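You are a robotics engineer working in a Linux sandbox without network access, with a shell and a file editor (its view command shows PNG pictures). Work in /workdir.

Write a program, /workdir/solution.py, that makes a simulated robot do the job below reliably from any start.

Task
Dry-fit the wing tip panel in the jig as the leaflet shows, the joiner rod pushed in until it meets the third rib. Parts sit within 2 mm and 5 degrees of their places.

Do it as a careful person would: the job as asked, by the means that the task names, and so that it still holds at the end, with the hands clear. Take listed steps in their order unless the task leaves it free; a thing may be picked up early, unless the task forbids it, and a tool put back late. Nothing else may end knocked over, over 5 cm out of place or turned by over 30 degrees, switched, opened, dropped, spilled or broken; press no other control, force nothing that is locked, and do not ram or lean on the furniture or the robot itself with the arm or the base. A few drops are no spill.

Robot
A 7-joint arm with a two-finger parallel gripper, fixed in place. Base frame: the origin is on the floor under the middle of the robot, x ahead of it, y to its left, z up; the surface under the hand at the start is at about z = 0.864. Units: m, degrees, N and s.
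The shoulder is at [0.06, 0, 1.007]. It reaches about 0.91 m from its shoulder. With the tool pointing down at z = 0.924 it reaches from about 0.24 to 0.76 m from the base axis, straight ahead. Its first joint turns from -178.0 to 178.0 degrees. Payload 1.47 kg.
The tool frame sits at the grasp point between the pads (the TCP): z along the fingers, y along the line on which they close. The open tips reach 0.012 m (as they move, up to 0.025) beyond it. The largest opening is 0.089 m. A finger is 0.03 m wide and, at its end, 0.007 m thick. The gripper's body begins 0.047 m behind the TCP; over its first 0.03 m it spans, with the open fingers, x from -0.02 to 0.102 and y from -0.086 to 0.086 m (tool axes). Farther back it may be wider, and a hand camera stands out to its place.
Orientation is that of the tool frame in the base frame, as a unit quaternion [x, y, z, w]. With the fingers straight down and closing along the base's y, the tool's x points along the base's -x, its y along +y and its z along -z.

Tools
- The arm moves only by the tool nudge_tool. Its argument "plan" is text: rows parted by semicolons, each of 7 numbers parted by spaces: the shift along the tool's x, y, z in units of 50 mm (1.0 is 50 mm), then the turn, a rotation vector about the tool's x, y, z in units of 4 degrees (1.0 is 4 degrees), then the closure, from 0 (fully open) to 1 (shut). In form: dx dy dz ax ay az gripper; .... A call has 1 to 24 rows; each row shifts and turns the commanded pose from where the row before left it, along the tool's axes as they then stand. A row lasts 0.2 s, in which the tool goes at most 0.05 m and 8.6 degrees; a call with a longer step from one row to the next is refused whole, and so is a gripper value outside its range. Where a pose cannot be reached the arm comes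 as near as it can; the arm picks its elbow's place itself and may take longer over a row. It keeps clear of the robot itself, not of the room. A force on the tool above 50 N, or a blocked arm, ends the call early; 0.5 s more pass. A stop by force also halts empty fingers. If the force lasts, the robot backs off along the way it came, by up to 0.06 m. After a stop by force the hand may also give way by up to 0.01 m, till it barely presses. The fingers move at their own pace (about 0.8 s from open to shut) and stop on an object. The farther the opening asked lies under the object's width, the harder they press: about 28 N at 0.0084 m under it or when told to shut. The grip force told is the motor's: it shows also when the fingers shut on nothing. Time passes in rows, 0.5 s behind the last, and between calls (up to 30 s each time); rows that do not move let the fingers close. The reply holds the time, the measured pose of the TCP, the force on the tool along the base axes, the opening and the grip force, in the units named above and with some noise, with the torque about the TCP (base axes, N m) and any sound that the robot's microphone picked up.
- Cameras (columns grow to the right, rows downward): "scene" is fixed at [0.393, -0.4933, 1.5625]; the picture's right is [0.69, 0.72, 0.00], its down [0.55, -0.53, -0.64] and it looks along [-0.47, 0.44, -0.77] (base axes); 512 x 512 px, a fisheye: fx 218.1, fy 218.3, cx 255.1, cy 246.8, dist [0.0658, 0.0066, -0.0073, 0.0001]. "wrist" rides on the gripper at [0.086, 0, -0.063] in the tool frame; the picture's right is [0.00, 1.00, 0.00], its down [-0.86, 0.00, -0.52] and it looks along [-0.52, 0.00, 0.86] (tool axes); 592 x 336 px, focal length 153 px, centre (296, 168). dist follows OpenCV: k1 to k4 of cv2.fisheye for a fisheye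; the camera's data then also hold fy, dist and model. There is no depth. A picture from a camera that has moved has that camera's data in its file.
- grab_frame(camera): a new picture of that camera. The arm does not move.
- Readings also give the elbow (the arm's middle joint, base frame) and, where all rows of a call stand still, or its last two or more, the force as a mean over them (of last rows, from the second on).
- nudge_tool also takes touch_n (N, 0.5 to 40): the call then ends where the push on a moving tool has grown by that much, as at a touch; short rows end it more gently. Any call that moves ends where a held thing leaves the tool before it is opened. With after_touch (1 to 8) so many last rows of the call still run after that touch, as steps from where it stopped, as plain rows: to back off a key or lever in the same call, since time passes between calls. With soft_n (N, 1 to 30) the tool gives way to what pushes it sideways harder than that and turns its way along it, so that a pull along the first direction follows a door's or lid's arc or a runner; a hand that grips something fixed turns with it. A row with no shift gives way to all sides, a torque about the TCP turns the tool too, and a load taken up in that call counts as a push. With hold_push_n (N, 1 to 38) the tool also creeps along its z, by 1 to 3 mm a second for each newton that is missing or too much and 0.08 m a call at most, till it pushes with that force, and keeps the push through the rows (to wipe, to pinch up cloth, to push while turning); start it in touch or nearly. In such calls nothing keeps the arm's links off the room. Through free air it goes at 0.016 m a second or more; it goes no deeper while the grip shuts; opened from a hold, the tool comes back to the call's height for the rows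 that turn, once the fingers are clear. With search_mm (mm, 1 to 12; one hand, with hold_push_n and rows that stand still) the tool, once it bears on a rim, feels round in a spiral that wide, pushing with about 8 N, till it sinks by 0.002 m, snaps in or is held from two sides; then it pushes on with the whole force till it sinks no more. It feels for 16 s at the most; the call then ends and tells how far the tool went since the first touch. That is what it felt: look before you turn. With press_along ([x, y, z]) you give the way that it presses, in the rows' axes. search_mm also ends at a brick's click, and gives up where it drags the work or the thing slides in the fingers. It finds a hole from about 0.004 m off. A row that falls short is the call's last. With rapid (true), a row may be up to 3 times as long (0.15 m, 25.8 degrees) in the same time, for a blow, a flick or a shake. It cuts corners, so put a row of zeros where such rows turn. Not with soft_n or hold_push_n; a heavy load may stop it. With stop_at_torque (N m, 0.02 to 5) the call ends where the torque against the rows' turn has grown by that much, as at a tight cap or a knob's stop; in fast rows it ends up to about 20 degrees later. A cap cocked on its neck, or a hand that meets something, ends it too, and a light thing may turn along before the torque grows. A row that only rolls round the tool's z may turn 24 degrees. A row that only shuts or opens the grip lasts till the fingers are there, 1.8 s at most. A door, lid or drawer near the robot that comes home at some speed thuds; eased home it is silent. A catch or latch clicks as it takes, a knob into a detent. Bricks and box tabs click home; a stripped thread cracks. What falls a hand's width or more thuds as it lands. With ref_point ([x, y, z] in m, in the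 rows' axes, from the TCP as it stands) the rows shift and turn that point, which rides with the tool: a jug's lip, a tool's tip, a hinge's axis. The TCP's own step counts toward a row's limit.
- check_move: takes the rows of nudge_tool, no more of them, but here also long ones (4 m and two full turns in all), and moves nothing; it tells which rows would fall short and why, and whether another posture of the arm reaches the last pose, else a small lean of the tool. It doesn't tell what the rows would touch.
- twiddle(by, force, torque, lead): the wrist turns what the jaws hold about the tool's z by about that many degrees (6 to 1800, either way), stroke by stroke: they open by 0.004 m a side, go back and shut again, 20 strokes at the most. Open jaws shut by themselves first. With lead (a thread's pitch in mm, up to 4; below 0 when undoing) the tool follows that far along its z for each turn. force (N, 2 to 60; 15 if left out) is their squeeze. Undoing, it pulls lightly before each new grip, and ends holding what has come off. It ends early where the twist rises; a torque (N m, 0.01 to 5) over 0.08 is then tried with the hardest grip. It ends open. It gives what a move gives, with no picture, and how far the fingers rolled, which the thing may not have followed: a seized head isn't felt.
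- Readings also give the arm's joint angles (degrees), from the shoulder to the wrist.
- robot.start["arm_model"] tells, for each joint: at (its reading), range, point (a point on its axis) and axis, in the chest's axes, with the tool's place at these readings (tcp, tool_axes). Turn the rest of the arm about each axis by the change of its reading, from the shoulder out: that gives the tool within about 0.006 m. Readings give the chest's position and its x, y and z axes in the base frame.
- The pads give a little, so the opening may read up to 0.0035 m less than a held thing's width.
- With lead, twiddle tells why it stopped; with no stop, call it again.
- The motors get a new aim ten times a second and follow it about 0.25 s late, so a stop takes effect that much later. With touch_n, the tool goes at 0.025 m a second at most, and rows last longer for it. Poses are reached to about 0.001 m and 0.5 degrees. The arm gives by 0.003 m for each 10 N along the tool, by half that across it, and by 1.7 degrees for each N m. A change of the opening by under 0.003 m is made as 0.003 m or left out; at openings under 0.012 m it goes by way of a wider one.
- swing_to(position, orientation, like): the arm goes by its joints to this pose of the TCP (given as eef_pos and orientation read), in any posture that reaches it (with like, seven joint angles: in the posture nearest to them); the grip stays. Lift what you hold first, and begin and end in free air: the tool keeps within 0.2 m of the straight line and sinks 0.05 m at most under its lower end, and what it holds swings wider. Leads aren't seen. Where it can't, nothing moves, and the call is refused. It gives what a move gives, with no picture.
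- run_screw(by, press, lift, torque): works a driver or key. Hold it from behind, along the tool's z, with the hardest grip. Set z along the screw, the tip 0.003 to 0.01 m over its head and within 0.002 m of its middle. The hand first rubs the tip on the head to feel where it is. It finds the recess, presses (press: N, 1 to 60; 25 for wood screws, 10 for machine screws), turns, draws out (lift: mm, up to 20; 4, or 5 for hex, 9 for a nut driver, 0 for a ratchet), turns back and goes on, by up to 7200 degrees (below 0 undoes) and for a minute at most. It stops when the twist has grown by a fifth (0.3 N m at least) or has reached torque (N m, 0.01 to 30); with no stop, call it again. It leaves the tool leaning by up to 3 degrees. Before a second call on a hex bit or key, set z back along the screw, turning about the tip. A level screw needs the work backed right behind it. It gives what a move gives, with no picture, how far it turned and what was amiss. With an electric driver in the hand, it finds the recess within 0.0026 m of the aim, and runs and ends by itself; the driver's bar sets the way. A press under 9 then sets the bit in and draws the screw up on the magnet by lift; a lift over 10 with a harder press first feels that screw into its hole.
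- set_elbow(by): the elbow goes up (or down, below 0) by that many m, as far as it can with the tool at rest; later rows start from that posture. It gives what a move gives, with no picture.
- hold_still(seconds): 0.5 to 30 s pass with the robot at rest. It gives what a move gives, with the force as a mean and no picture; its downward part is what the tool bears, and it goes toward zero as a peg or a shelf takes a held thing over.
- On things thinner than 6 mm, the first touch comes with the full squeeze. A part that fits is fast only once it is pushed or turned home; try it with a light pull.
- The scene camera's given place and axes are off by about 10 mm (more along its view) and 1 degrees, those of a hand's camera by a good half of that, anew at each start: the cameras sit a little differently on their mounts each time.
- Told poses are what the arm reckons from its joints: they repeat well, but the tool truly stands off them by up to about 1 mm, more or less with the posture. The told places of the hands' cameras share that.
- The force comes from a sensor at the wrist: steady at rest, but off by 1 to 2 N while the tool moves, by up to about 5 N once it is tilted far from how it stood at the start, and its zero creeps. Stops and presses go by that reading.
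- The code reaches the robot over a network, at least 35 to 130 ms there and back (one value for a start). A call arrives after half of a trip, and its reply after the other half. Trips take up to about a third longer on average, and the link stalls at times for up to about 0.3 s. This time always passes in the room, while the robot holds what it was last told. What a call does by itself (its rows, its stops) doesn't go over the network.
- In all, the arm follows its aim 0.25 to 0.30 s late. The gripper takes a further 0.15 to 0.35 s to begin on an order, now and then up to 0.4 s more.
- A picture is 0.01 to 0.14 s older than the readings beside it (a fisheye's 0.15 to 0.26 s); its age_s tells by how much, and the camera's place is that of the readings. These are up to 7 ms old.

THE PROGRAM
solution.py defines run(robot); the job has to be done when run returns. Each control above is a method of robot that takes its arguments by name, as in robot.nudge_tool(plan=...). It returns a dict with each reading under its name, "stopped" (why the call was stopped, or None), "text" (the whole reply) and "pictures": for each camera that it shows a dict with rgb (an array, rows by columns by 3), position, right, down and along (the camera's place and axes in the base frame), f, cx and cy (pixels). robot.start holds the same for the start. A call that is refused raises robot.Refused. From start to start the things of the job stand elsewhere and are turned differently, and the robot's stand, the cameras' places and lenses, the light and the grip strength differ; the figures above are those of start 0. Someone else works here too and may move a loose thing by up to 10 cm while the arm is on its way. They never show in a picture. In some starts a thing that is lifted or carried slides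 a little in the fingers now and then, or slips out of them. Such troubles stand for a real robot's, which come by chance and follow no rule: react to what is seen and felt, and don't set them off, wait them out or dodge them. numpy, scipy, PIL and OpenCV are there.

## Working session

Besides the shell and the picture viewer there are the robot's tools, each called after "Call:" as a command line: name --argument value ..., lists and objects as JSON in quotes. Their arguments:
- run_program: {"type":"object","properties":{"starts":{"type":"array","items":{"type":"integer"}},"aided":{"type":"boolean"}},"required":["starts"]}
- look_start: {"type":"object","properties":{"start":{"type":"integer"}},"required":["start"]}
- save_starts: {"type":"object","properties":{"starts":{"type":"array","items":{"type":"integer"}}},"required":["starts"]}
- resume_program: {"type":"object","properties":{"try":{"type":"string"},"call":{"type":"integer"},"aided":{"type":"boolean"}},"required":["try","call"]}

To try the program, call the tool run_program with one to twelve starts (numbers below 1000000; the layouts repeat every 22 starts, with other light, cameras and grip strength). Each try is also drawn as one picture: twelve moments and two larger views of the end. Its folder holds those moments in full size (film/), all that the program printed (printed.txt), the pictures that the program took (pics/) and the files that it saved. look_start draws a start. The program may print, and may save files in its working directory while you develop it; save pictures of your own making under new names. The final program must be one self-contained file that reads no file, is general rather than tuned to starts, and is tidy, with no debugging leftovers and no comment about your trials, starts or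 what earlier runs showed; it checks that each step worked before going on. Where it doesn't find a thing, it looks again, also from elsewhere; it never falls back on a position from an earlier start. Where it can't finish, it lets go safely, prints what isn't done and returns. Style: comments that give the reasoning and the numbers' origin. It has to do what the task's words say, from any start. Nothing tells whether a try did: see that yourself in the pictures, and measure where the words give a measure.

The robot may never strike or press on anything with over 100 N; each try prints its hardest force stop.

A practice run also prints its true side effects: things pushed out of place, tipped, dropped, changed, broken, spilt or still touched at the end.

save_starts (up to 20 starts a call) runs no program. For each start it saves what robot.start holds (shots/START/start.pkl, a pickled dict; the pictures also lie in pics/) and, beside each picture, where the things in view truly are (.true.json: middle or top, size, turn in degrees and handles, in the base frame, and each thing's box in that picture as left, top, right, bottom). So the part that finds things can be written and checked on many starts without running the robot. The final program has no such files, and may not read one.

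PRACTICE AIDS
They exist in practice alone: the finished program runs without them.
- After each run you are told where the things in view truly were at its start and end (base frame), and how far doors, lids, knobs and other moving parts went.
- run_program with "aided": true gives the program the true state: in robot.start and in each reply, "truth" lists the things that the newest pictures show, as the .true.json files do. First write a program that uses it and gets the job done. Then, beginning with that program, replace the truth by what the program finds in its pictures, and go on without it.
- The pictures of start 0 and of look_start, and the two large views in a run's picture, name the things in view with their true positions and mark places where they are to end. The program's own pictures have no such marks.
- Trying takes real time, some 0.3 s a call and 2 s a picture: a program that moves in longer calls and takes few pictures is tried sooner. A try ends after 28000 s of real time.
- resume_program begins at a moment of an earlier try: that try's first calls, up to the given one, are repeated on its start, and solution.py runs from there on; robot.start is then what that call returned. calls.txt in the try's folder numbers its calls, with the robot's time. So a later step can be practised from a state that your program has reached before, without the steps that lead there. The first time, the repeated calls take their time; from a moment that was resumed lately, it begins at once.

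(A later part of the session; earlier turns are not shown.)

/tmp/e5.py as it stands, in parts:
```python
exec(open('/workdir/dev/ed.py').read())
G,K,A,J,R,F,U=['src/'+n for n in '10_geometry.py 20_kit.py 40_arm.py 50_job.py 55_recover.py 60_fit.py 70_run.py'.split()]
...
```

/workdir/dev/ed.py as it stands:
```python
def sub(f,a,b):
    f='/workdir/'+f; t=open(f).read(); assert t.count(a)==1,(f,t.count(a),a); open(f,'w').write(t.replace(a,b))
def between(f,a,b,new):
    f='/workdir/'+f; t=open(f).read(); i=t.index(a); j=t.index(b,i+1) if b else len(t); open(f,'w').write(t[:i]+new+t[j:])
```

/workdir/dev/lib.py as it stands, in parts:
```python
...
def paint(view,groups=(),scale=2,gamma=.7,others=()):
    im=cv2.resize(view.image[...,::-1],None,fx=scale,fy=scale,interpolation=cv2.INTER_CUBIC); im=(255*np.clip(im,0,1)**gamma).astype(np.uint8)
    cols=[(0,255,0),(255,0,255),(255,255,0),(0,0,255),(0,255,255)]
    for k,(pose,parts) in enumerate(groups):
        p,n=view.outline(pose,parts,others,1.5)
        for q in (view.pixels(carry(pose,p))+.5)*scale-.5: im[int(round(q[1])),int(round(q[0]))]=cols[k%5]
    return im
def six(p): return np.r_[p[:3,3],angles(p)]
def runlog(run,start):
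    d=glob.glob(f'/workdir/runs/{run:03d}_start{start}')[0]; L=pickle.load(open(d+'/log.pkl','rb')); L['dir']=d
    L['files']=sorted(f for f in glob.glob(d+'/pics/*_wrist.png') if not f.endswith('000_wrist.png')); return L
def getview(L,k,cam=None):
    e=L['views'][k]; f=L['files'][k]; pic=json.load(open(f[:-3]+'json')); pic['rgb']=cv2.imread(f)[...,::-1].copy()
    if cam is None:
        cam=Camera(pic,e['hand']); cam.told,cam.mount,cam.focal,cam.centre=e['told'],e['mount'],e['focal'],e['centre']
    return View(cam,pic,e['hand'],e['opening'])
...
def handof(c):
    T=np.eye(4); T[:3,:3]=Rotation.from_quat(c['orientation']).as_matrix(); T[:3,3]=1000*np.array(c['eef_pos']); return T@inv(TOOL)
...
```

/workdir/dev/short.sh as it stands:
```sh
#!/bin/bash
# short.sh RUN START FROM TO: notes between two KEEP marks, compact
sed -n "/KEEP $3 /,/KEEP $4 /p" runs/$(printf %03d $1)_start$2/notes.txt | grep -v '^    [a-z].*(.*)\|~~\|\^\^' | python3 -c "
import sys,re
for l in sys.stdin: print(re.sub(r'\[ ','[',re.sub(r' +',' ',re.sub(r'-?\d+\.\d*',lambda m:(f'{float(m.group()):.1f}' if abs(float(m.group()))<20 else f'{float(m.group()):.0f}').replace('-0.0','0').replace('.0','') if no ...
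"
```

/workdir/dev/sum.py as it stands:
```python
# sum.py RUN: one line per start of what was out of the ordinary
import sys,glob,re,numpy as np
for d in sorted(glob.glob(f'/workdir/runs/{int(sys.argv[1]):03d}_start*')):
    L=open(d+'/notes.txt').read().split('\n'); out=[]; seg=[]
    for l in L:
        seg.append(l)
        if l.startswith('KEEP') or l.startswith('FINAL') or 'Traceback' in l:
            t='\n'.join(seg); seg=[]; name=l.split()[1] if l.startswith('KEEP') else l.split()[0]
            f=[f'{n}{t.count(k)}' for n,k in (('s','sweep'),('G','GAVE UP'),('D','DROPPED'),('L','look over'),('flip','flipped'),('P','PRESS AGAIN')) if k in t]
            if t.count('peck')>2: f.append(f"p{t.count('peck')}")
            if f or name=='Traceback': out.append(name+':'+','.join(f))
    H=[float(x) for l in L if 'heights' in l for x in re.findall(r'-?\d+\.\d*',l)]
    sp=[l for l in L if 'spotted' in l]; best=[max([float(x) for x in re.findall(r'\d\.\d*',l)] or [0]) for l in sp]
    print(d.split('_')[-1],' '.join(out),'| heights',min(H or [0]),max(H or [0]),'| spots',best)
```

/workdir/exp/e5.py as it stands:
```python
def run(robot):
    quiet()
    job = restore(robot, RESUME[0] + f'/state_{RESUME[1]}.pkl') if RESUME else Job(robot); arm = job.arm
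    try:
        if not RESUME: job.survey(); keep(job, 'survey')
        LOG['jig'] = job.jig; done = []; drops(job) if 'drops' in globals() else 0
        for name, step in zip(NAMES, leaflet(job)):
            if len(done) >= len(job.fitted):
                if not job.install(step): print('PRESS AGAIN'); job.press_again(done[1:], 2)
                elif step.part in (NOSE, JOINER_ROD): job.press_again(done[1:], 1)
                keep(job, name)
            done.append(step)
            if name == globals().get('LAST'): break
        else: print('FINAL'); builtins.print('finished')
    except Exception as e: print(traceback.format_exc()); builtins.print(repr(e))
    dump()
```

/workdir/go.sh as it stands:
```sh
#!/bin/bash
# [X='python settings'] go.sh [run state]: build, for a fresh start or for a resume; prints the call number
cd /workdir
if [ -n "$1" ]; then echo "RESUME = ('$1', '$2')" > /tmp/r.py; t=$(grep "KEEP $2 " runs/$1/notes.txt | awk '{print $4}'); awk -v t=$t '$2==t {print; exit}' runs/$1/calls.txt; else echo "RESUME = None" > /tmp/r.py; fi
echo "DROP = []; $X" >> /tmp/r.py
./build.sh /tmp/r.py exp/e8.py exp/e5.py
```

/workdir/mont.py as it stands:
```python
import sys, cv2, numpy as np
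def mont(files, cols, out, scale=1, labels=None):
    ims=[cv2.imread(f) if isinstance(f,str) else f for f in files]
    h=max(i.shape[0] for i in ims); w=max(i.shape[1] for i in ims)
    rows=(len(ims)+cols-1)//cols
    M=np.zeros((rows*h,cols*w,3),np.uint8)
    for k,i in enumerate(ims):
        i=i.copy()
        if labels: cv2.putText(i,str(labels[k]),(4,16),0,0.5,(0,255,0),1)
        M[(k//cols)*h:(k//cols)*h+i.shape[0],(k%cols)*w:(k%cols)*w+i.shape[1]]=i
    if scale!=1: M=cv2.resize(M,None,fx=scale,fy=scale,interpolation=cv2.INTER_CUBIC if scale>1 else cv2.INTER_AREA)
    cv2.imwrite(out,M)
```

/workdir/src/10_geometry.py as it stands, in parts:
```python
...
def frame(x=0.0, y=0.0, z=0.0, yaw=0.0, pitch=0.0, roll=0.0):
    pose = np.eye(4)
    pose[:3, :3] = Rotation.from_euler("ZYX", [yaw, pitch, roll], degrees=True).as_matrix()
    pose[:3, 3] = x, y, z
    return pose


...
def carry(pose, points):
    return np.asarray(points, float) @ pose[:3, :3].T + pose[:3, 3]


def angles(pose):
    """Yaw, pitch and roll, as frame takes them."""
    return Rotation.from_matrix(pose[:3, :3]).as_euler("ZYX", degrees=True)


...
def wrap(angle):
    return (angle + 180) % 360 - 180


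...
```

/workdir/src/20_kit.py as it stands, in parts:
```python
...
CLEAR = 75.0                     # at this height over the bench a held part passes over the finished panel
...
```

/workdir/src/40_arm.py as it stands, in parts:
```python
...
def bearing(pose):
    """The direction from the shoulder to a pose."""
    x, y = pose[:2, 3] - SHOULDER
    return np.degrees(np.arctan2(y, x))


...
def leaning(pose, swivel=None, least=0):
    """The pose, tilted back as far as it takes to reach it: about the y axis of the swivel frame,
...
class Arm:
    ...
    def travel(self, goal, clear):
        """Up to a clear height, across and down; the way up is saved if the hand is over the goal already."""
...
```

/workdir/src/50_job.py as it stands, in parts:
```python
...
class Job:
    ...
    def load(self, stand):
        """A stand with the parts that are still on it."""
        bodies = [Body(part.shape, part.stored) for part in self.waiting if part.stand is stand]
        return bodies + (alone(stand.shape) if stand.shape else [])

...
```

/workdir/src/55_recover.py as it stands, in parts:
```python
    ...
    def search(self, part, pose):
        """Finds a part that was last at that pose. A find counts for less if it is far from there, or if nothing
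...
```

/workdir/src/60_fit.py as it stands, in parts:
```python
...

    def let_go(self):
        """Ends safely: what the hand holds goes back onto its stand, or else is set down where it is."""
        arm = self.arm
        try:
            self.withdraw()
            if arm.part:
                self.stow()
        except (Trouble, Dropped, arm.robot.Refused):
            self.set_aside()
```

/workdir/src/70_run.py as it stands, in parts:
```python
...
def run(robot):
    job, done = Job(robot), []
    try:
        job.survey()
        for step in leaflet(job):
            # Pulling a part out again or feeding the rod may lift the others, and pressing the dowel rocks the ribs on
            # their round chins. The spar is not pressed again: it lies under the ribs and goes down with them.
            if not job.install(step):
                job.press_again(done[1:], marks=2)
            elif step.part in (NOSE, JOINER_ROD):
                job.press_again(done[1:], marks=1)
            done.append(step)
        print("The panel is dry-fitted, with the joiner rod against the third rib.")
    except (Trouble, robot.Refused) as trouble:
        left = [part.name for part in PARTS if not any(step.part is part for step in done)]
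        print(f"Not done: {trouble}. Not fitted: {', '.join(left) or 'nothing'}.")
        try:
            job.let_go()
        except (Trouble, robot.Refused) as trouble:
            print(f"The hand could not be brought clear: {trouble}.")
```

```bash
cd /workdir; cat > dev/last.py <<'E'
# last.py RUN: each part's last true pose in the jig's frame (as fitted to the truth), worst deviations
exec(open('/workdir/dev/lib.py').read())
import re
for d in sorted(glob.glob(f'/workdir/runs/{int(sys.argv[1]):03d}_start*')):
    L=pickle.load(open(d+'/log.pkl','rb')); J=L['jig']; yaw=angles(J)[0]; last={}
    for c in L['calls']:
        for t in c['truth'] or []:
            if not re.search('rib$|spar|edge|block|rod',t['name']): continue
            p=carry(inv(J),1000*np.array(t['centre']))
            if abs(p[0])>170 or abs(p[1])>95: continue
            key=t['name']+(str(int(np.round((p[0]+125)/50))) if 'rib' in t['name'] else '')
            last[key]=(c['t'],np.r_[p,(wrap(t['yaw']-yaw)+90)%180-90,t['tilt']])
    print(d[-7:],L['calls'][-1]['t'],' | '.join(f"{k.split()[-1]} "+' '.join(f'{x:.1f}' for x in v[1][[0,2,4]])+(f' @{v[0]:.0f}' if v[0]<L['calls'][-1]['t']-20 else '') for k,v in last.items() if len(sys.argv)<3 or re.search(sys.argv[2],k)))
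E
python3 dev/last.py 39 'rib5|rib4|block|rod'
```

```text
start74 875.3 rib4 75.3 13.5 1.0 | rib5 125.5 13.5 0.0 | block 137.6 13.5 0.0 | rod -90.8 12.5 13.0
start75 933.1 rib4 75.3 13.4 0.0 | rib5 125.5 13.4 0.0 | block 136.8 13.4 0.0 | rod -90.2 12.4 13.0
start76 950.0 rib4 75.9 13.0 0.0 | rib5 125.4 13.0 0.0 | block 138.1 13.0 0.0 | rod -90.3 12.0 13.0
start77 920.1 rib4 74.9 12.9 0.0 | rib5 125.1 12.9 0.0 | block 136.4 12.9 0.0 | rod -91.3 11.9 13.0
start78 934.1 rib4 75.1 12.8 0.0 | rib5 125.3 12.8 0.0 | block 137.4 12.8 0.0 | rod -91.0 11.8 13.0
start79 909.7 rib4 75.4 12.4 0.0 | rib5 125.6 12.4 0.0 | block 137.6 12.4 0.0 | rod -90.1 11.4 13.0
start80 867.9 rib4 76.1 12.3 0.0 | rib5 126.3 12.3 0.0 | block 138.3 12.3 0.0 | rod -90.1 11.3 13.0
start81 930.9 rib4 75.3 12.8 0.0 | rib5 125.5 12.8 0.0 | block 137.5 12.8 0.0 | rod -90.9 11.8 13.0
start82 1126.3 rib4 74.3 12.5 0.0 | rib5 125.2 12.5 0.0 | block 135.8 12.5 0.0 | rod -91.9 11.5 13.0
start83 942.5 rib4 75.3 13.3 0.0 | rib5 124.8 13.3 0.0 | block 136.8 13.3 0.0 | rod -91.6 12.3 13.0
start84 911.7 rib4 75.2 11.8 0.0 | rib5 125.2 11.8 0.0 | block 138.2 11.8 0.0 | rod -90.8 10.8 13.0
start85 1010.4 rib4 75.6 13.1 0.0 | rib5 125.8 13.1 0.0 | block 137.8 13.1 0.0 | rod -91.3 12.1 13.0
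```

```bash
cd /workdir; cat > dev/moved.py <<'E'
# things that moved while the hand was not near them
exec(open('/workdir/dev/lib.py').read())
for d in sorted(glob.glob('/workdir/runs/03[2-9]_start*')):
    try: L=pickle.load(open(d+'/log.pkl','rb'))
    except Exception: continue
    last={}
    for c in L['calls']:
        for t in c['truth'] or []:
            n=t['name']
            if 'rib' in n and 'holder' not in n: continue
            p=1000*np.array(t['centre']); h=1000*np.array(c['eef_pos'])
            if n in last:
                q,t0,h0=last[n]
                if norm(p-q)>12 and (('rest' in n or 'holder' in n) or (norm(q-h0)>140 and norm(p-h)>140)): print(d[-11:],n,t0,c['t'],q,p)
            last[n]=(p,c['t'],h)
E
python3 dev/moved.py | head -40
```

```text
033_start38 stick rest 1074.1 1083.9 [210. 398. 873.] [208. 379. 873.]
033_start38 stick rest 1639.3 1649.0 [208. 379. 873.] [174. 396. 873.]
033_start46 slotted main spar 160.3 161.7 [202. 326. 884.] [202. 326. 909.]
033_start46 slotted main spar 161.7 162.6 [202. 326. 909.] [202. 326. 941.]
033_start46 slotted main spar 162.6 164.2 [202. 326. 941.] [310. 445. 941.]
033_start46 slotted main spar 164.2 166.0 [310. 445. 941.] [310. 445. 910.]
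033_start46 slotted main spar 167.0 168.6 [313. 448. 910.] [320. 453. 881.]
033_start47 slotted main spar 259.5 260.9 [129. 398. 884.] [129. 398. 908.]
033_start47 slotted main spar 260.9 261.8 [129. 398. 908.] [128. 398. 941.]
033_start47 slotted main spar 261.8 267.0 [128. 398. 941.] [274. 479. 941.]
033_start47 slotted main spar 267.0 268.9 [274. 479. 941.] [274. 479. 910.]
033_start47 slotted main spar 269.9 271.6 [278. 483. 909.] [284. 489. 881.]
034_start38 stick rest 963.7 965.9 [199. 382. 873.] [213. 396. 873.]
035_start51 balsa sheet 157.3 157.3 [ 68. 945. 872.] [ 65. 964. 869.]
035_start51 balsa sheet 157.3 158.9 [ 65. 964. 869.] [ 68. 945. 872.]
035_start51 balsa sheet 158.9 158.9 [ 68. 945. 872.] [ 65. 964. 869.]
035_start51 balsa sheet 158.9 160.7 [ 65. 964. 869.] [ 68. 945. 872.]
035_start51 balsa sheet 491.9 491.9 [ 68. 945. 872.] [ 65. 964. 869.]
035_start51 balsa sheet 491.9 497.8 [ 65. 964. 869.] [ 68. 945. 872.]
035_start51 balsa sheet 497.8 497.8 [ 68. 945. 872.] [ 65. 964. 869.]
035_start51 balsa sheet 497.8 497.8 [ 65. 964. 869.] [ 63. 983. 866.]
035_start51 balsa sheet 497.8 502.0 [ 63. 983. 866.] [ 68. 945. 872.]
035_start51 balsa sheet 502.0 502.0 [ 68. 945. 872.] [ 65. 964. 869.]
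035_start51 balsa sheet 502.0 502.0 [ 65. 964. 869.] [ 63. 983. 866.]
035_start51 balsa sheet 502.0 503.1 [ 63. 983. 866.] [ 68. 945. 872.]
035_start51 balsa sheet 503.1 503.1 [ 68. 945. 872.] [ 65. 964. 869.]
035_start51 balsa sheet 503.1 503.1 [ 65. 964. 869.] [ 63. 983. 866.]
035_start51 balsa sheet 503.1 524.2 [ 63. 983. 866.] [ 68. 945. 872.]
035_start51 balsa sheet 524.2 524.2 [ 68. 945. 872.] [ 65. 964. 869.]
035_start51 balsa sheet 524.2 524.2 [ 65. 964. 869.] [ 63. 983. 866.]
035_start51 balsa sheet 524.2 530.0 [ 63. 983. 866.] [ 68. 945. 872.]
035_start51 balsa sheet 530.0 530.0 [ 68. 945. 872.] [ 65. 964. 869.]
035_start51 balsa sheet 530.0 530.0 [ 65. 964. 869.] [ 63. 983. 866.]
035_start51 balsa sheet 530.0 533.5 [ 63. 983. 866.] [ 68. 945. 872.]
035_start51 balsa sheet 533.5 533.5 [ 68. 945. 872.] [ 65. 964. 869.]
035_start51 balsa sheet 533.5 533.5 [ 65. 964. 869.] [ 63. 983. 866.]
035_start51 balsa sheet 533.5 534.7 [ 63. 983. 866.] [ 68. 945. 872.]
035_start51 balsa sheet 534.7 534.7 [ 68. 945. 872.] [ 65. 964. 869.]
035_start51 balsa sheet 534.7 534.7 [ 65. 964. 869.] [ 63. 983. 866.]
035_start51 balsa sheet 534.7 535.8 [ 63. 983. 866.] [ 68. 945. 872.]Traceback (most recent call last):
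  File "/workdir/dev/moved.py", line 14, in <module>
    if norm(p-q)>12 and (('rest' in n or 'holder' in n) or (norm(q-h0)>140 and norm(p-h)>140)): print(d[-11:],n,t0,c['t'],q,p)
                                                                                                ~~~~~^^^^^^^^^^^^^^^^^^^^^^^^^
BrokenPipeError: [Errno 32] Broken pipe
```

```bash
cd /workdir; python3 dev/moved.py | grep -v "balsa sheet\|main spar\|trailing\|dowel\|top spar" | head -30
```

```text
033_start38 stick rest 1074.1 1083.9 [210. 398. 873.] [208. 379. 873.]
033_start38 stick rest 1639.3 1649.0 [208. 379. 873.] [174. 396. 873.]
034_start38 stick rest 963.7 965.9 [199. 382. 873.] [213. 396. 873.]
```

```bash
cd /workdir; python3 - <<'E'
exec(open('dev/ed.py').read())
sub('src/60_fit.py','''    def let_go(self):''','''    def stand_back(self):
        """Takes the hand well clear, to where its camera shows the whole panel."""
        self.arm.travel(leaning(frame(*self.jig[:2, 3], self.bench + 200, bearing(self.jig)) @ frame(-50)), self.bench + CLEAR)

    def let_go(self):''')
sub('src/70_run.py','''        print("The panel is dry-fitted''','''        job.stand_back()
        print("The panel is dry-fitted''')
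sub('exp/e5.py',"else: print('FINAL');","else: job.stand_back(); print('FINAL');")
E
X='DROP=3' ./go.sh
```

```text
(no output)
```

Call:
run_program --starts '[86,87,88,89,90,91,92,93]' --aided true

```text
start 86: the program ran to its end; ended at 1305 s after 875 calls; force stops 0; side effects: none; picture: runs/040_start86/film.png
truly, at the start (base frame, m): slotted main spar middle [0.285, 0.389, 0.884], turned -37.0 degrees; notched trailing edge middle [0.306, 0.416, 0.886], turned -37.0 degrees; bored root rib middle [0.643, 0.316, 0.886], turned -12.0 degrees; bored root rib middle [0.561, 0.333, 0.886], turned -12.0 degrees; outer rib middle [0.533, 0.339, 0.886], turned -12.0 degrees; outer rib middle [0.588, 0.327, 0.886], turned -12.0 degrees; outer rib middle [0.615, 0.321, 0.886], turned -12.0 degrees; outer rib middle [0.67, 0.31, 0.886], turned -12.0 degrees; slotted tip block middle [0.154, 0.762, 0.877], turned -8.0 degrees; leading edge dowel middle [0.257, 0.351, 0.883], turned -37.0 degrees; square top spar middle [0.271, 0.37, 0.883], turned -37.0 degrees; carbon joiner rod middle [0.063, 0.556, 0.884], turned -53.0 degrees; joiner rest middle [0.064, 0.557, 0.873], turned -53.0 degrees; stick rest middle [0.284, 0.388, 0.873], turned -37.0 degrees
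truly, at the end (base frame, m): slotted main spar middle [0.35, 0.534, 0.889], turned -45.0 degrees; notched trailing edge middle [0.426, 0.609, 0.884], turned -45.0 degrees; bored root rib middle [0.315, 0.604, 0.893], turned -45.0 degrees; bored root rib middle [0.28, 0.639, 0.893], turned -45.0 degrees; outer rib middle [0.351, 0.569, 0.893], turned -45.0 degrees; outer rib middle [0.386, 0.534, 0.893], turned -45.0 degrees; outer rib middle [0.421, 0.498, 0.893], turned -45.0 degrees; outer rib middle [0.457, 0.463, 0.893], turned -45.0 degrees; slotted tip block middle [0.463, 0.452, 0.893], turned -45.0 degrees; leading edge dowel middle [0.315, 0.514, 0.893], turned -45.0 degrees; square top spar middle [0.342, 0.541, 0.904], turned -45.0 degrees; carbon joiner rod middle [0.302, 0.615, 0.892], turned 135.0 degrees; stick rest middle [0.285, 0.388, 0.873], turned -37.0 degrees; wing panel leaflet middle [0.582, 0.674, 1.179], turned -46.0 degrees; waxed paper carton middle [0.651, 0.537, 0.889], turned -51.0 degrees; joiner rest middle [0.064, 0.556, 0.873], turned -54.0 degrees
truly, parts that move: upper right workbench drawer slides from 0 (shut) to 300 (open) mm: 0 at the start, 0 to 0 on the way, 0 at the end
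finished

start 87: the program ran to its end; ended at 1367 s after 870 calls; force stops 0; side effects: none; picture: runs/040_start87/film.png
truly, at the start (base frame, m): slotted main spar middle [0.28, 0.343, 0.884], turned -45.0 degrees; notched trailing edge middle [0.304, 0.367, 0.886], turned -45.0 degrees; bored root rib middle [0.611, 0.131, 0.886], turned -59.0 degrees; bored root rib middle [0.567, 0.203, 0.886], turned -59.0 degrees; outer rib middle [0.553, 0.227, 0.886], turned -59.0 degrees; outer rib middle [0.582, 0.179, 0.886], turned -59.0 degrees; outer rib middle [0.596, 0.155, 0.886], turned -59.0 degrees; outer rib middle [0.625, 0.107, 0.886], turned -59.0 degrees; slotted tip block middle [0.184, 0.641, 0.877], turned -179.0 degrees; leading edge dowel middle [0.246, 0.31, 0.883], turned -45.0 degrees; square top spar middle [0.263, 0.326, 0.883], turned -45.0 degrees; carbon joiner rod middle [0.071, 0.61, 0.884], turned -33.0 degrees; stick rest middle [0.278, 0.342, 0.873], turned -45.0 degrees; wing panel leaflet middle [0.618, 0.579, 1.179], turned -46.0 degrees
truly, at the end (base frame, m): slotted main spar middle [0.386, 0.428, 0.889], turned -45.0 degrees; notched trailing edge middle [0.461, 0.503, 0.884], turned -45.0 degrees; bored root rib middle [0.35, 0.499, 0.893], turned -45.0 degrees; bored root rib middle [0.315, 0.534, 0.893], turned -45.0 degrees; outer rib middle [0.386, 0.463, 0.893], turned -45.0 degrees; outer rib middle [0.421, 0.428, 0.893], turned -45.0 degrees; outer rib middle [0.456, 0.392, 0.893], turned -45.0 degrees; outer rib middle [0.492, 0.357, 0.893], turned -45.0 degrees; slotted tip block middle [0.498, 0.346, 0.893], turned -45.0 degrees; leading edge dowel middle [0.35, 0.408, 0.893],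 turned -45.0 degrees; square top spar middle [0.378, 0.435, 0.904], turned -45.0 degrees; carbon joiner rod middle [0.338, 0.509, 0.892], turned 135.0 degrees; stick rest middle [0.279, 0.342, 0.873], turned -45.0 degrees; wing panel leaflet middle [0.618, 0.579, 1.179], turned -46.0 degrees; waxed paper carton middle [0.686, 0.432, 0.889], turned -51.0 degrees; rib holder middle [0.586, 0.167, 0.872], turned -59.0 degrees
truly, parts that move: upper right workbench drawer slides from 0 (shut) to 300 (open) mm: 0 at the start, 0 to 0 on the way, 0 at the end
finished

start 88: the program ran to its end; ended at 1096 s after 636 calls; force stops 0; side effects: none; picture: runs/040_start88/film.png
truly, at the start (base frame, m): slotted main spar middle [0.282, 0.33, 0.884], turned -48.0 degrees; notched trailing edge middle [0.307, 0.353, 0.886], turned -48.0 degrees; bored root rib middle [0.566, 0.118, 0.886], turned -72.0 degrees; bored root rib middle [0.541, 0.198, 0.886], turned -72.0 degrees; outer rib middle [0.532, 0.225, 0.886], turned -72.0 degrees; outer rib middle [0.549, 0.171, 0.886], turned -72.0 degrees; outer rib middle [0.558, 0.145, 0.886], turned -72.0 degrees; outer rib middle [0.575, 0.092, 0.886], turned -72.0 degrees; slotted tip block middle [0.028, 0.746, 0.877], turned 132.0 degrees; leading edge dowel middle [0.246, 0.299, 0.883], turned -48.0 degrees; square top spar middle [0.264, 0.314, 0.883], turned -48.0 degrees; carbon joiner rod middle [0.146, 0.624, 0.884], turned -19.0 degrees; joiner rest middle [0.146, 0.625, 0.873], turned -19.0 degrees; stick rest middle [0.28, 0.329, 0.873], turned -48.0 degrees; balsa sheet middle [0.209, 0.874, 0.872], turned -43.0 degrees
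truly, at the end (base frame, m): slotted main spar middle [0.385, 0.427, 0.889], turned -45.0 degrees; notched trailing edge middle [0.461, 0.503, 0.884], turned -45.0 degrees; bored root rib middle [0.35, 0.498, 0.893], turned -45.0 degrees; bored root rib middle [0.315, 0.534, 0.893], turned -45.0 degrees; outer rib middle [0.385, 0.463, 0.893], turned -45.0 degrees; outer rib middle [0.421, 0.427, 0.893], turned -45.0 degrees; outer rib middle [0.456, 0.392, 0.893], turned -45.0 degrees; outer rib middle [0.491, 0.356, 0.893], turned -45.0 degrees; slotted tip block middle [0.548, 0.155, 0.884], turned -162.0 degrees; leading edge dowel middle [0.246, 0.299, 0.883], turned -48.0 degrees; square top spar middle [0.264, 0.314, 0.883], turned -48.0 degrees; carbon joiner rod middle [0.146, 0.624, 0.884], turned -19.0 degrees; rib holder middle [0.551, 0.157, 0.872], turned -72.0 degrees; waxed paper carton middle [0.686, 0.431, 0.889], turned -51.0 degrees; stick rest middle [0.28, 0.329, 0.873], turned -48.0 degrees; wing panel leaflet middle [0.618, 0.575, 1.179], turned -45.0 degrees
Trouble('the tip block could not be brought back')

start 89: the program ran to its end; ended at 1501 s after 969 calls; force stops 0; side effects: none; picture: runs/040_start89/film.png
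truly, at the start (base frame, m): slotted main spar middle [0.308, 0.372, 0.884], turned -48.0 degrees; notched trailing edge middle [0.333, 0.395, 0.886], turned -48.0 degrees; bored root rib middle [0.664, 0.243, 0.886], turned -30.0 degrees; bored root rib middle [0.591, 0.286, 0.886], turned -30.0 degrees; outer rib middle [0.567, 0.3, 0.886], turned -30.0 degrees; outer rib middle [0.616, 0.272, 0.886], turned -30.0 degrees; outer rib middle [0.64, 0.257, 0.886], turned -30.0 degrees; outer rib middle [0.688, 0.229, 0.886], turned -30.0 degrees; slotted tip block middle [0.112, 0.791, 0.877], turned 35.0 degrees; leading edge dowel middle [0.273, 0.34, 0.883], turned -48.0 degrees; square top spar middle [0.29, 0.356, 0.883], turned -48.0 degrees; carbon joiner rod middle [0.069, 0.554, 0.884], turned -38.0 degrees; stick rest middle [0.306, 0.371, 0.873], turned -48.0 degrees; wing panel leaflet middle [0.61, 0.651, 1.179], turned -46.0 degrees; rib holder middle [0.626, 0.262, 0.872], turned -30.0 degrees; waxed paper carton middle [0.686, 0.502, 0.889], turned -51.0 degrees
truly, at the end (base frame, m): slotted main spar middle [0.386, 0.498, 0.889], turned -45.0 degrees; notched trailing edge middle [0.461, 0.574, 0.884], turned -45.0 degrees; bored root rib middle [0.35, 0.568, 0.893], turned -45.0 degrees; bored root rib middle [0.315, 0.604, 0.893], turned -45.0 degrees; outer rib middle [0.386, 0.533, 0.893], turned -45.0 degrees; outer rib middle [0.421, 0.498, 0.893], turned -45.0 degrees; outer rib middle [0.456, 0.462, 0.893], turned -45.0 degrees; outer rib middle [0.491, 0.427, 0.893], turned -45.0 degrees; slotted tip block middle [0.497, 0.416, 0.893], turned -45.0 degrees; leading edge dowel middle [0.349, 0.478, 0.893], turned -45.0 degrees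; square top spar middle [0.377, 0.506, 0.904], turned -45.0 degrees; carbon joiner rod middle [0.338, 0.579, 0.892], turned 135.0 degrees; stick rest middle [0.305, 0.369, 0.873], turned -47.0 degrees; wing panel leaflet middle [0.61, 0.651, 1.179], turned -46.0 degrees; waxed paper carton middle [0.686, 0.502, 0.889], turned -51.0 degrees; joiner rest middle [0.07, 0.555, 0.873], turned -38.0 degrees
finished

start 90: the program ran to its end; ended at 1305 s after 651 calls; force stops 0; side effects: none; picture: runs/040_start90/film.png
truly, at the start (base frame, m): slotted main spar middle [0.197, 0.34, 0.884], turned -48.0 degrees; notched trailing edge middle [0.223, 0.362, 0.886], turned -48.0 degrees; bored root rib middle [0.528, 0.238, 0.886], turned -36.0 degrees; bored root rib middle [0.46, 0.287, 0.886], turned -36.0 degrees; outer rib middle [0.438, 0.304, 0.886], turned -36.0 degrees; outer rib middle [0.483, 0.271, 0.886], turned -36.0 degrees; outer rib middle [0.506, 0.255, 0.886], turned -36.0 degrees; outer rib middle [0.551, 0.222, 0.886], turned -36.0 degrees; slotted tip block middle [0.075, 0.724, 0.877], turned 169.0 degrees; leading edge dowel middle [0.162, 0.308, 0.883], turned -48.0 degrees; square top spar middle [0.179, 0.324, 0.883], turned -48.0 degrees; carbon joiner rod middle [0.018, 0.508, 0.884], turned -59.0 degrees; joiner rest middle [0.019, 0.509, 0.873], turned -59.0 degrees; stick rest middle [0.196, 0.338, 0.873], turned -48.0 degrees
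truly, at the end (base frame, m): slotted main spar middle [0.279, 0.463, 0.889], turned -45.0 degrees; notched trailing edge middle [0.355, 0.539, 0.884], turned -45.0 degrees; bored root rib middle [0.386, 0.392, 0.893], turned -45.0 degrees; bored root rib middle [0.209, 0.569, 0.893], turned -45.0 degrees; outer rib middle [0.279, 0.498, 0.893], turned -45.0 degrees; outer rib middle [0.315, 0.463, 0.893], turned -45.0 degrees; outer rib middle [0.35, 0.428, 0.893], turned -45.0 degrees; outer rib middle [0.18, 0.465, 0.876], turned 45.0 degrees; slotted tip block middle [0.075, 0.724, 0.877], turned 169.0 degrees; leading edge dowel middle [0.169, 0.313, 0.883], turned -47.0 degrees; square top spar middle [0.186, 0.33, 0.883], turned -47.0 degrees; carbon joiner rod middle [0.018, 0.508, 0.884], turned -59.0 degrees; stick rest middle [0.202, 0.345, 0.873], turned -47.0 degrees; joiner rest middle [0.019, 0.509, 0.873], turned -59.0 degrees; wing panel leaflet middle [0.524, 0.61, 1.179], turned -45.0 degrees; waxed paper carton middle [0.58, 0.467, 0.889], turned -51.0 degrees
Trouble('the rib 5 of the holder has come out of its place')

start 91: the program ran to its end; ended at 535 s after 335 calls; force stops 0; side effects: wj rib5 is still touched; picture: runs/040_start91/film.png
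truly, at the start (base frame, m): slotted main spar middle [0.116, 0.417, 0.884], turned -47.0 degrees; notched trailing edge middle [0.14, 0.44, 0.886], turned -47.0 degrees; bored root rib middle [0.479, 0.205, 0.886], turned -27.0 degrees; bored root rib middle [0.404, 0.243, 0.886], turned -27.0 degrees; outer rib middle [0.379, 0.256, 0.886], turned -27.0 degrees; outer rib middle [0.429, 0.231, 0.886], turned -27.0 degrees; outer rib middle [0.454, 0.218, 0.886], turned -27.0 degrees; outer rib middle [0.504, 0.193, 0.886], turned -27.0 degrees; slotted tip block middle [0.039, 0.669, 0.877], turned -143.0 degrees; leading edge dowel middle [0.081, 0.384, 0.883], turned -47.0 degrees; square top spar middle [0.098, 0.4, 0.883], turned -47.0 degrees; carbon joiner rod middle [-0.094, 0.614, 0.884], turned -58.0 degrees; rib holder middle [0.44, 0.222, 0.872], turned -27.0 degrees; waxed paper carton middle [0.544, 0.502, 0.889], turned -51.0 degrees; wing panel leaflet middle [0.476, 0.646, 1.179], turned -45.0 degrees
truly, at the end (base frame, m): slotted main spar middle [0.244, 0.498, 0.889], turned -45.0 degrees; notched trailing edge middle [0.319, 0.574, 0.884], turned -45.0 degrees; bored root rib middle [0.209, 0.569, 0.893], turned -45.0 degrees; bored root rib middle [0.173, 0.604, 0.893], turned -45.0 degrees; outer rib middle [0.244, 0.533, 0.893], turned -45.0 degrees; outer rib middle [0.279, 0.498, 0.893], turned -45.0 degrees; outer rib middle [0.314, 0.463, 0.893], turned -45.0 degrees; outer rib middle [0.502, 0.197, 0.922], turned -27.0 degrees; slotted tip block middle [0.039, 0.669, 0.877], turned -143.0 degrees; leading edge dowel middle [0.082, 0.384, 0.883], turned -46.0 degrees; square top spar middle [0.099, 0.401, 0.883], turned -46.0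 degrees; carbon joiner rod middle [-0.094, 0.614, 0.884], turned -58.0 degrees; rib holder middle [0.44, 0.223, 0.872], turned -26.0 degrees; waxed paper carton middle [0.544, 0.502, 0.889], turned -51.0 degrees; kit box middle [0.813, -0.035, 0.902], turned -43.0 degrees
Trouble('the arm did not get through (stopped in row 2: the arm was blocked; the commanded pose is now the measured one)')

start 92: the program ran to its end; ended at 1222 s after 787 calls; force stops 0; side effects: none; picture: runs/040_start92/film.png
truly, at the start (base frame, m): slotted main spar middle [0.257, 0.365, 0.884], turned -48.0 degrees; notched trailing edge middle [0.282, 0.388, 0.886], turned -48.0 degrees; bored root rib middle [0.544, 0.17, 0.886], turned -29.0 degrees; bored root rib middle [0.471, 0.21, 0.886], turned -29.0 degrees; outer rib middle [0.446, 0.224, 0.886], turned -29.0 degrees; outer rib middle [0.495, 0.197, 0.886], turned -29.0 degrees; outer rib middle [0.52, 0.183, 0.886], turned -29.0 degrees; outer rib middle [0.569, 0.156, 0.886], turned -29.0 degrees; slotted tip block middle [0.195, 0.66, 0.877], turned -43.0 degrees; leading edge dowel middle [0.222, 0.334, 0.883], turned -48.0 degrees; square top spar middle [0.239, 0.349, 0.883], turned -48.0 degrees; carbon joiner rod middle [0.058, 0.522, 0.884], turned -27.0 degrees; stick rest middle [0.255, 0.364, 0.873], turned -48.0 degrees; wing panel leaflet middle [0.582, 0.611, 1.179], turned -45.0 degrees; rib holder middle [0.506, 0.188, 0.872], turned -29.0 degrees
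truly, at the end (base frame, m): slotted main spar middle [0.35, 0.463, 0.889], turned -45.0 degrees; notched trailing edge middle [0.426, 0.538, 0.884], turned -45.0 degrees; bored root rib middle [0.315, 0.533, 0.893], turned -45.0 degrees; bored root rib middle [0.279, 0.569, 0.893], turned -45.0 degrees; outer rib middle [0.35, 0.498, 0.893], turned -45.0 degrees; outer rib middle [0.386, 0.463, 0.893], turned -45.0 degrees; outer rib middle [0.421, 0.428, 0.893], turned -45.0 degrees; outer rib middle [0.456, 0.392, 0.893], turned -45.0 degrees; slotted tip block middle [0.462, 0.381, 0.893], turned -45.0 degrees; leading edge dowel middle [0.315, 0.443, 0.893], turned -45.0 degrees; square top spar middle [0.343, 0.47, 0.904], turned -45.0 degrees; carbon joiner rod middle [0.303, 0.544, 0.892], turned 135.0 degrees; stick rest middle [0.256, 0.365, 0.873], turned -48.0 degrees; wing panel leaflet middle [0.582, 0.611, 1.179], turned -45.0 degrees; waxed paper carton middle [0.651, 0.467, 0.889], turned -51.0 degrees; joiner rest middle [0.058, 0.522, 0.873], turned -27.0 degrees
finished

start 93: the program ran to its end; ended at 399 s after 267 calls; force stops 0; side effects: none; picture: runs/040_start93/film.png
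truly, at the start (base frame, m): slotted main spar middle [0.152, 0.383, 0.884], turned -38.0 degrees; notched trailing edge middle [0.173, 0.409, 0.886], turned -38.0 degrees; bored root rib middle [0.449, 0.129, 0.886], turned -65.0 degrees; bored root rib middle [0.414, 0.206, 0.886], turned -65.0 degrees; outer rib middle [0.402, 0.231, 0.886], turned -65.0 degrees; outer rib middle [0.425, 0.18, 0.886], turned -65.0 degrees; outer rib middle [0.437, 0.155, 0.886], turned -65.0 degrees; outer rib middle [0.46, 0.104, 0.886], turned -65.0 degrees; slotted tip block middle [0.07, 0.71, 0.877], turned -160.0 degrees; leading edge dowel middle [0.122, 0.346, 0.883], turned -38.0 degrees; square top spar middle [0.137, 0.364, 0.883], turned -38.0 degrees; carbon joiner rod middle [-0.051, 0.564, 0.884], turned -29.0 degrees; wing panel leaflet middle [0.511, 0.611, 1.179], turned -45.0 degrees; rib holder middle [0.429, 0.166, 0.872], turned -65.0 degrees; stick rest middle [0.151, 0.381, 0.873], turned -38.0 degrees; waxed paper carton middle [0.58, 0.467, 0.889], turned -51.0 degrees
truly, at the end (base frame, m): slotted main spar middle [0.153, 0.388, 0.884], turned -40.0 degrees; notched trailing edge middle [0.176, 0.416, 0.886], turned -40.0 degrees; bored root rib middle [0.449, 0.129, 0.886], turned -65.0 degrees; bored root rib middle [0.414, 0.206, 0.886], turned -65.0 degrees; outer rib middle [0.402, 0.231, 0.886], turned -65.0 degrees; outer rib middle [0.425, 0.18, 0.886], turned -65.0 degrees; outer rib middle [0.437, 0.155, 0.886], turned -65.0 degrees; outer rib middle [0.46, 0.104, 0.886], turned -65.0 degrees; slotted tip block middle [0.07, 0.71, 0.877], turned -160.0 degrees; leading edge dowel middle [0.122, 0.352, 0.883], turned -40.0 degrees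; square top spar middle [0.137, 0.37, 0.883], turned -40.0 degrees; carbon joiner rod middle [-0.051, 0.564, 0.884], turned -29.0 degrees; stick rest middle [0.151, 0.387, 0.873], turned -40.0 degrees; joiner rest middle [-0.05, 0.565, 0.873], turned -29.0 degrees; rib holder middle [0.429, 0.166, 0.872], turned -65.0 degrees; waxed paper carton middle [0.58, 0.467, 0.889], turned -51.0 degrees
Trouble('the main spar could not be brought back')
```

```bash
cd /workdir; python3 dev/sum.py 040; grep -h "WILL DROP" runs/040_start*/notes.txt; dev/short.sh 40 88 rib6 block | grep -v elbow | cut -c1-150 | head -120
```

```text
start86 rib3:D1,L2,P1 rib4:s1 rib6:s1 block:D1,L1,P1 nose:s1 cap:s3 rod:D1,L1,P1 | heights -1.2 0.1 | spots [0.77, 0.23, 0.86, 0, 0, 0.82, 0.72]
start87 spar:s1 edge:D1,L2,P1 rib2:s1 rib3:s1,D1,L1,P1 rib4:s2 rib5:D2,L3,P1 rib6:s2 nose:s1 cap:s1 | heights -1.5 -0.0 | spots [0.92, 0.92, 0, 0, 0.39, 0.98, 0, 0, 0.83]
start88 spar:s1 rib5:s2 rib6:s3,D1,L2,P1 Traceback:D1,L9 Traceback: | heights -1.3 -0.0 | spots [0.79, 0.92, 0, 0, 0, 0.86]
start89 spar:s1 rib3:s2,D1,L2,P1 rib4:D1,L2,P1 rib5:s1 cap:s1,D1,L2,P1 | heights -1.2 -0.1 | spots [0.79, 0.15, 0.87, 0, 0, 0, 0.78, 0.68, 0, 0.81]
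start90 edge:D1,L3,P1 rib2:s1 rib4:s2 rib5:s2 Traceback:s1,D1,L15,P1 | heights -1.6 -0.4 | spots [0.86, 0.59, 0.61, 0.71, 0.36, 0.9]
start91 spar:s2,D1,L2,P1 rib4:s1 Traceback: | heights -1.2 -0.0 | spots [0.71, 0.29, 0.83]
start92 edge:D1,L1,P1 rib1:s1 rib2:s1 rib3:s2,D1,L2,P1 rib6:s1 nose:s1,D1,L2,P1 cap:s1 | heights -1.3 0.2 | spots [0.91, 0.43, 0.89, 0, 0, 0.74, 0.67, 0, 0.82]
start93 Traceback:s14,D2,L8 Traceback: | heights 0 0 | spots [0.77]
WILL DROP ['rib3', 'rod', 'block']
WILL DROP ['rib5', 'rib3', 'edge']
WILL DROP ['rib6', 'cap', 'block']
WILL DROP ['rib4', 'cap', 'rib3']
WILL DROP ['rod', 'edge', 'rib6']
WILL DROP ['block', 'rib6', 'spar']
WILL DROP ['edge', 'rib3', 'nose']
WILL DROP ['rib2', 'spar', 'rod']
KEEP rib6 t 648
 spotted tip block []
 spotted tip block []
 spotted tip block []
 spotted tip block [0.5 0.9]
 flips 0.9
tip block stand [0.8 1.6 -1.6 -0.1 -0.5 0] 0.99
 part [0 0 0 0 0.1 -0.3] 0.99
 grip 19.5 [0.3 -0.1 0.9] [-1.9 0.2 -0.2 0 0.1 -0.2]
DROPPED the tip block slipped out of the fingers
 look over [-479 -64 58 -89 0 0 ] t 698 search 2
 seek [-452 -67 0 -105 -1.5 0] 0.4
 seek [-451 -64 0.2 -105 -5.3 0] 0.41
 seek [-451 -64 0.2 -105 -5.3 0] 0.41
 look over [-451 -64 0.2 -105 0 0 ] t 705 search 3
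 seek [-450 -64 -0.7 -105 -6 0] 0.42
 seek [-450 -64 -0.7 -105 -6 0] 0.42
 seek [-450 -64 -0.7 -105 -6 0] 0.42
 off the bed [695 302 -2 102 -6 0 ] 0.03
 grab [0 0 -1.9 180 -2.9 5.2] 32 0
 grip 19.5 [0.3 -0.2 1 ] [-0.1 -0.2 -2.3 -0.1 -0.3 0.1]
 down True 6.1 [-0.3 -0.1 6.1 0.1 0.2 0] [-0.2 0.1 0.1 ]
 look over [306 -113 1.4 153 0 0 ] t 796 search 4
 seek [309 -113 6.9 153 -8.4 0.1 ] 0.47
 off the bed [-2.5 -1 5.5 -0.1 -8.4 0 ] 0.1
 grab [0 0 -1.9 180 0 0 ] 32 0
 grip 19.5 [0.1 -0.2 -0.3] [-0.5 0 -2.8 0 -0.1 -0.1]
 down True 5.5 [0.2 0.1 5.5 0.1 0.1 -0.1] [0 -0.1 0 ]
 look over [306 -113 1.4 153 0 0 ] t 843 search 5
 seek [307 -113 6.4 153 -9.6 0.1] 0.48
 off the bed [-0.3 0.1 5 -0.1 -9.6 0 ] 0.15
 grab [0 0 -1.9 0 0 0 ] 32 0
 grip 19.5 [0.2 -0.3 -0.5] [0.2 0 -2.9 -0.1 0.2 0]
 down True 5 [0.1 0 5 -0.1 0.1 0.2 ] [-0.3 -0.2 -0.2 ]
 look over [306 -113 1.4 153 0 0 ] t 886 search 6
 seek [306 -113 7 153 -8 0.1] 0.47
 off the bed [0.2 0.1 5.6 0.3 -8 0 ] 0.08
 grab [0 0 -1.9 180 0 0 ] 32 0
 grip 19.5 [0.2 -0.2 -0.3] [-0.3 0.1 -2.8 -0.1 0.2 -0.1]
 down True 5.8 [0.4 0.2 5.8 0.1 -0.2 0.2 ] [-0.3 0 0 ]
 look over [306 -113 1.4 153 0 0 ] t 928 search 7
 seek [306 -113 6.7 153 -8.5 0.2] 0.47
 off the bed [-0.2 0.4 5.3 0.4 -8.5 0 ] 0.21
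 grab [0 0 -1.9 180 0 0 ] 32 0
 grip 19.5 [0.2 -0.1 -0.3] [-0.2 0.3 -3 0.2 0 0 ]
 down True 5.3 [0.3 -0.4 5.3 0 0 0.2 ] [-0.2 0 0.2 ]
 look over [306 -113 1.4 153 0 0 ] t 970 search 8
 seek [306 -112 6.9 153 -8 0.1 ] 0.47
 off the bed [0.2 -0.3 5.5 0 -8 0 ] 0.1
 grab [0 0 -1.9 0 0 0 ] 32 0
 grip 19.5 [0.1 0 -0.2] [-0.4 -0.1 -2.9 0.1 -0.1 -0.2]
 down True 5.6 [-0.5 -0.2 5.6 0.2 0 0] [-0.3 0.1 0.2 ]
 look over [306 -113 1.4 153 0 0 ] t 1010 search 9
 seek [318 -119 8.2 153 -6.8 0.1] 0.48
 off the bed [-13 -0.2 6.9 0.1 -6.8 0 ] 0.06
 grab [0 0 -1.9 180 0 0 ] 32 0
 grip 19.5 [0.1 0 -0.3] [0 0.4 -1.9 0.2 0 -0.2]
 down True 6.6 [0.4 -0.2 6.6 0.1 0.1 -0.1] [0.1 -0.2 0.1 ]
 look over [306 -113 1.4 153 0 0 ] t 1052 search 10
 seek [295 -107 7.3 153 -8.6 0.1] 0.47
 off the bed [13 -0.2 5.9 0 -8.6 0 ] 0.13
 grab [0 0 -1.9 0 0 0 ] 32 0
 grip 19.5 [0.1 0.1 -0.4] [-0.1 -0.3 -2.9 -0.3 0.1 0.1]
 down True 6 [0.2 -0.6 6 0.1 0.1 -0.3] [0 -0.1 0.3 ]
Traceback (most recent call last):
 File "solution.py", line 1564, in install
 File "solution.py", line 1528, in fetch
 File "solution.py", line 995, in pick
 File "solution.py", line 980, in take
 File "solution.py", line 1719, in bad
 File "solution.py", line 732, in rise
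 File "solution.py", line 692, in go
 File "solution.py", line 686, in follow
 File "solution.py", line 653, in check_hold
<run_path>.Dropped: the tip block slipped out of the fingers

During handling of the above exception, another exception occurred:

Traceback (most recent call last):
 File "solution.py", line 1729, in run
 File "solution.py", line 1574, in install
 File "solution.py", line 1324, in recover
<run_path>.Trouble: the tip block could not be brought back
```

```bash
cd /workdir; cat > /tmp/t.py <<'E'
exec(open('/workdir/dev/lib.py').read())
L=runlog(40,88); J=L['jig']; last=None
for c in L['calls']:
    if not 680<c['t']<900: continue
    for t in c['truth'] or []:
        if 'block' in t['name']:
            now=np.r_[carry(inv(J),1000*np.array(t['centre'])),wrap(t['yaw']-angles(J)[0]+90),t['tilt']]
            if last is None or np.abs(now-last).max()>2: print(c['t'],now,six(inv(J)@handof(c)),c['grip_width']); last=now
S=L['searches'][3]; V=[getview(L,k) for k in range(S['first'],S['first']+3)]
cv2.imwrite('/workdir/v/a.png',np.vstack([np.hstack([paint(v,scale=1) for v in V[:2]]),np.hstack([paint(getview(L,k),scale=1) for k in range(L['searches'][4]['first'],L['searches'][4]['first']+2)])]))
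E
python3 /tmp/t.py
```

```text
680.9 [-478.27  -62.95   -3.2   -92.99    0.  ] [-477.61  -57.03   59.33   86.44   -8.89   10.79] 0.036
689.0 [-478.97  -62.24   -1.2   -91.99    8.  ] [-478.51  -59.53   -4.36   86.65   -6.97    8.29] 0.0195
690.6 [-478.97  -62.24   23.8   -91.99    9.  ] [-478.64  -59.24   20.84   86.58   -7.59    9.29] 0.0195
691.8 [-478.27  -62.95   46.8   -87.99   20.  ] [-478.74  -59.56   43.97   88.6    -8.13   20.16] 0.0195
693.3 [-449.98  -60.11   -4.2    75.01  177.  ] [-478.85  -59.18   44.18   88.58   -8.17   20.27] 0.0336
778.0 [-449.27  -60.82   -3.2    75.01  174.  ] [-450.51  -63.75   -4.86   74.8    -3.2     5.32] 0.0195
779.4 [-449.27  -60.82   21.8    75.01  173.  ] [-450.12  -64.07   19.89   74.79   -3.54    6.18] 0.0195
780.9 [-449.27  -60.82   58.8    75.01  171.  ] [-450.46  -64.31   57.5    74.71   -4.43    7.73] 0.0195
786.1 [ 308.75 -114.42   60.8   -26.99  174.  ] [ 305.77 -112.73   59.04  -27.38   -3.11    5.26] 0.0195
790.0 [ 308.75 -114.42   18.8   -26.99  174.  ] [ 306.34 -112.87   17.14  -27.45   -3.11    5.27] 0.0195
792.0 [ 308.75 -114.42    4.8   -26.99  174.  ] [ 306.65 -112.85    3.33  -27.38   -3.09    5.1 ] 0.0195
793.7 [ 309.46 -113.71    3.8   -26.99  177.  ] [ 306.65 -112.85    3.33  -27.38   -3.09    5.1 ] 0.0285
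832.7 [ 309.46 -113.71   29.8   -26.99  177.  ] [ 308.41 -113.13   28.2   -27.33   -0.07   -0.09] 0.0195
833.5 [ 310.17 -114.42   59.8   -26.99  177.  ] [ 309.21 -113.18   57.8   -27.33   -0.04   -0.25] 0.0195
834.3 [ 307.34 -114.42   60.8   -26.99  177.  ] [ 305.93 -112.91   59.1   -27.33   -0.07   -0.09] 0.0195
836.5 [ 308.05 -113.71   18.8   -26.99  177.  ] [ 306.24 -112.48   16.6   -27.33   -0.04   -0.25] 0.0195
838.6 [ 308.05 -113.71    3.8   -26.99  177.  ] [ 306.07 -112.77    2.2   -27.33   -0.07   -0.09] 0.0195
875.7 [ 307.34 -114.42   29.8   -26.99  177.  ] [ 306.05 -113.26   26.8   152.51    0.16    0.02] 0.0195
876.5 [ 306.63 -113.71   59.8   -26.99  177.  ] [ 305.93 -113.06   57.6   152.42    0.07    0.09] 0.0195
879.5 [ 307.34 -113.01   18.8   -26.99  177.  ] [ 306.54 -112.72   15.8   152.99    0.09   -0.07] 0.0195
881.6 [ 308.05 -113.71    3.8   -26.99  177.  ] [ 306.26 -112.72    1.7   152.99    0.09   -0.07] 0.0195
```

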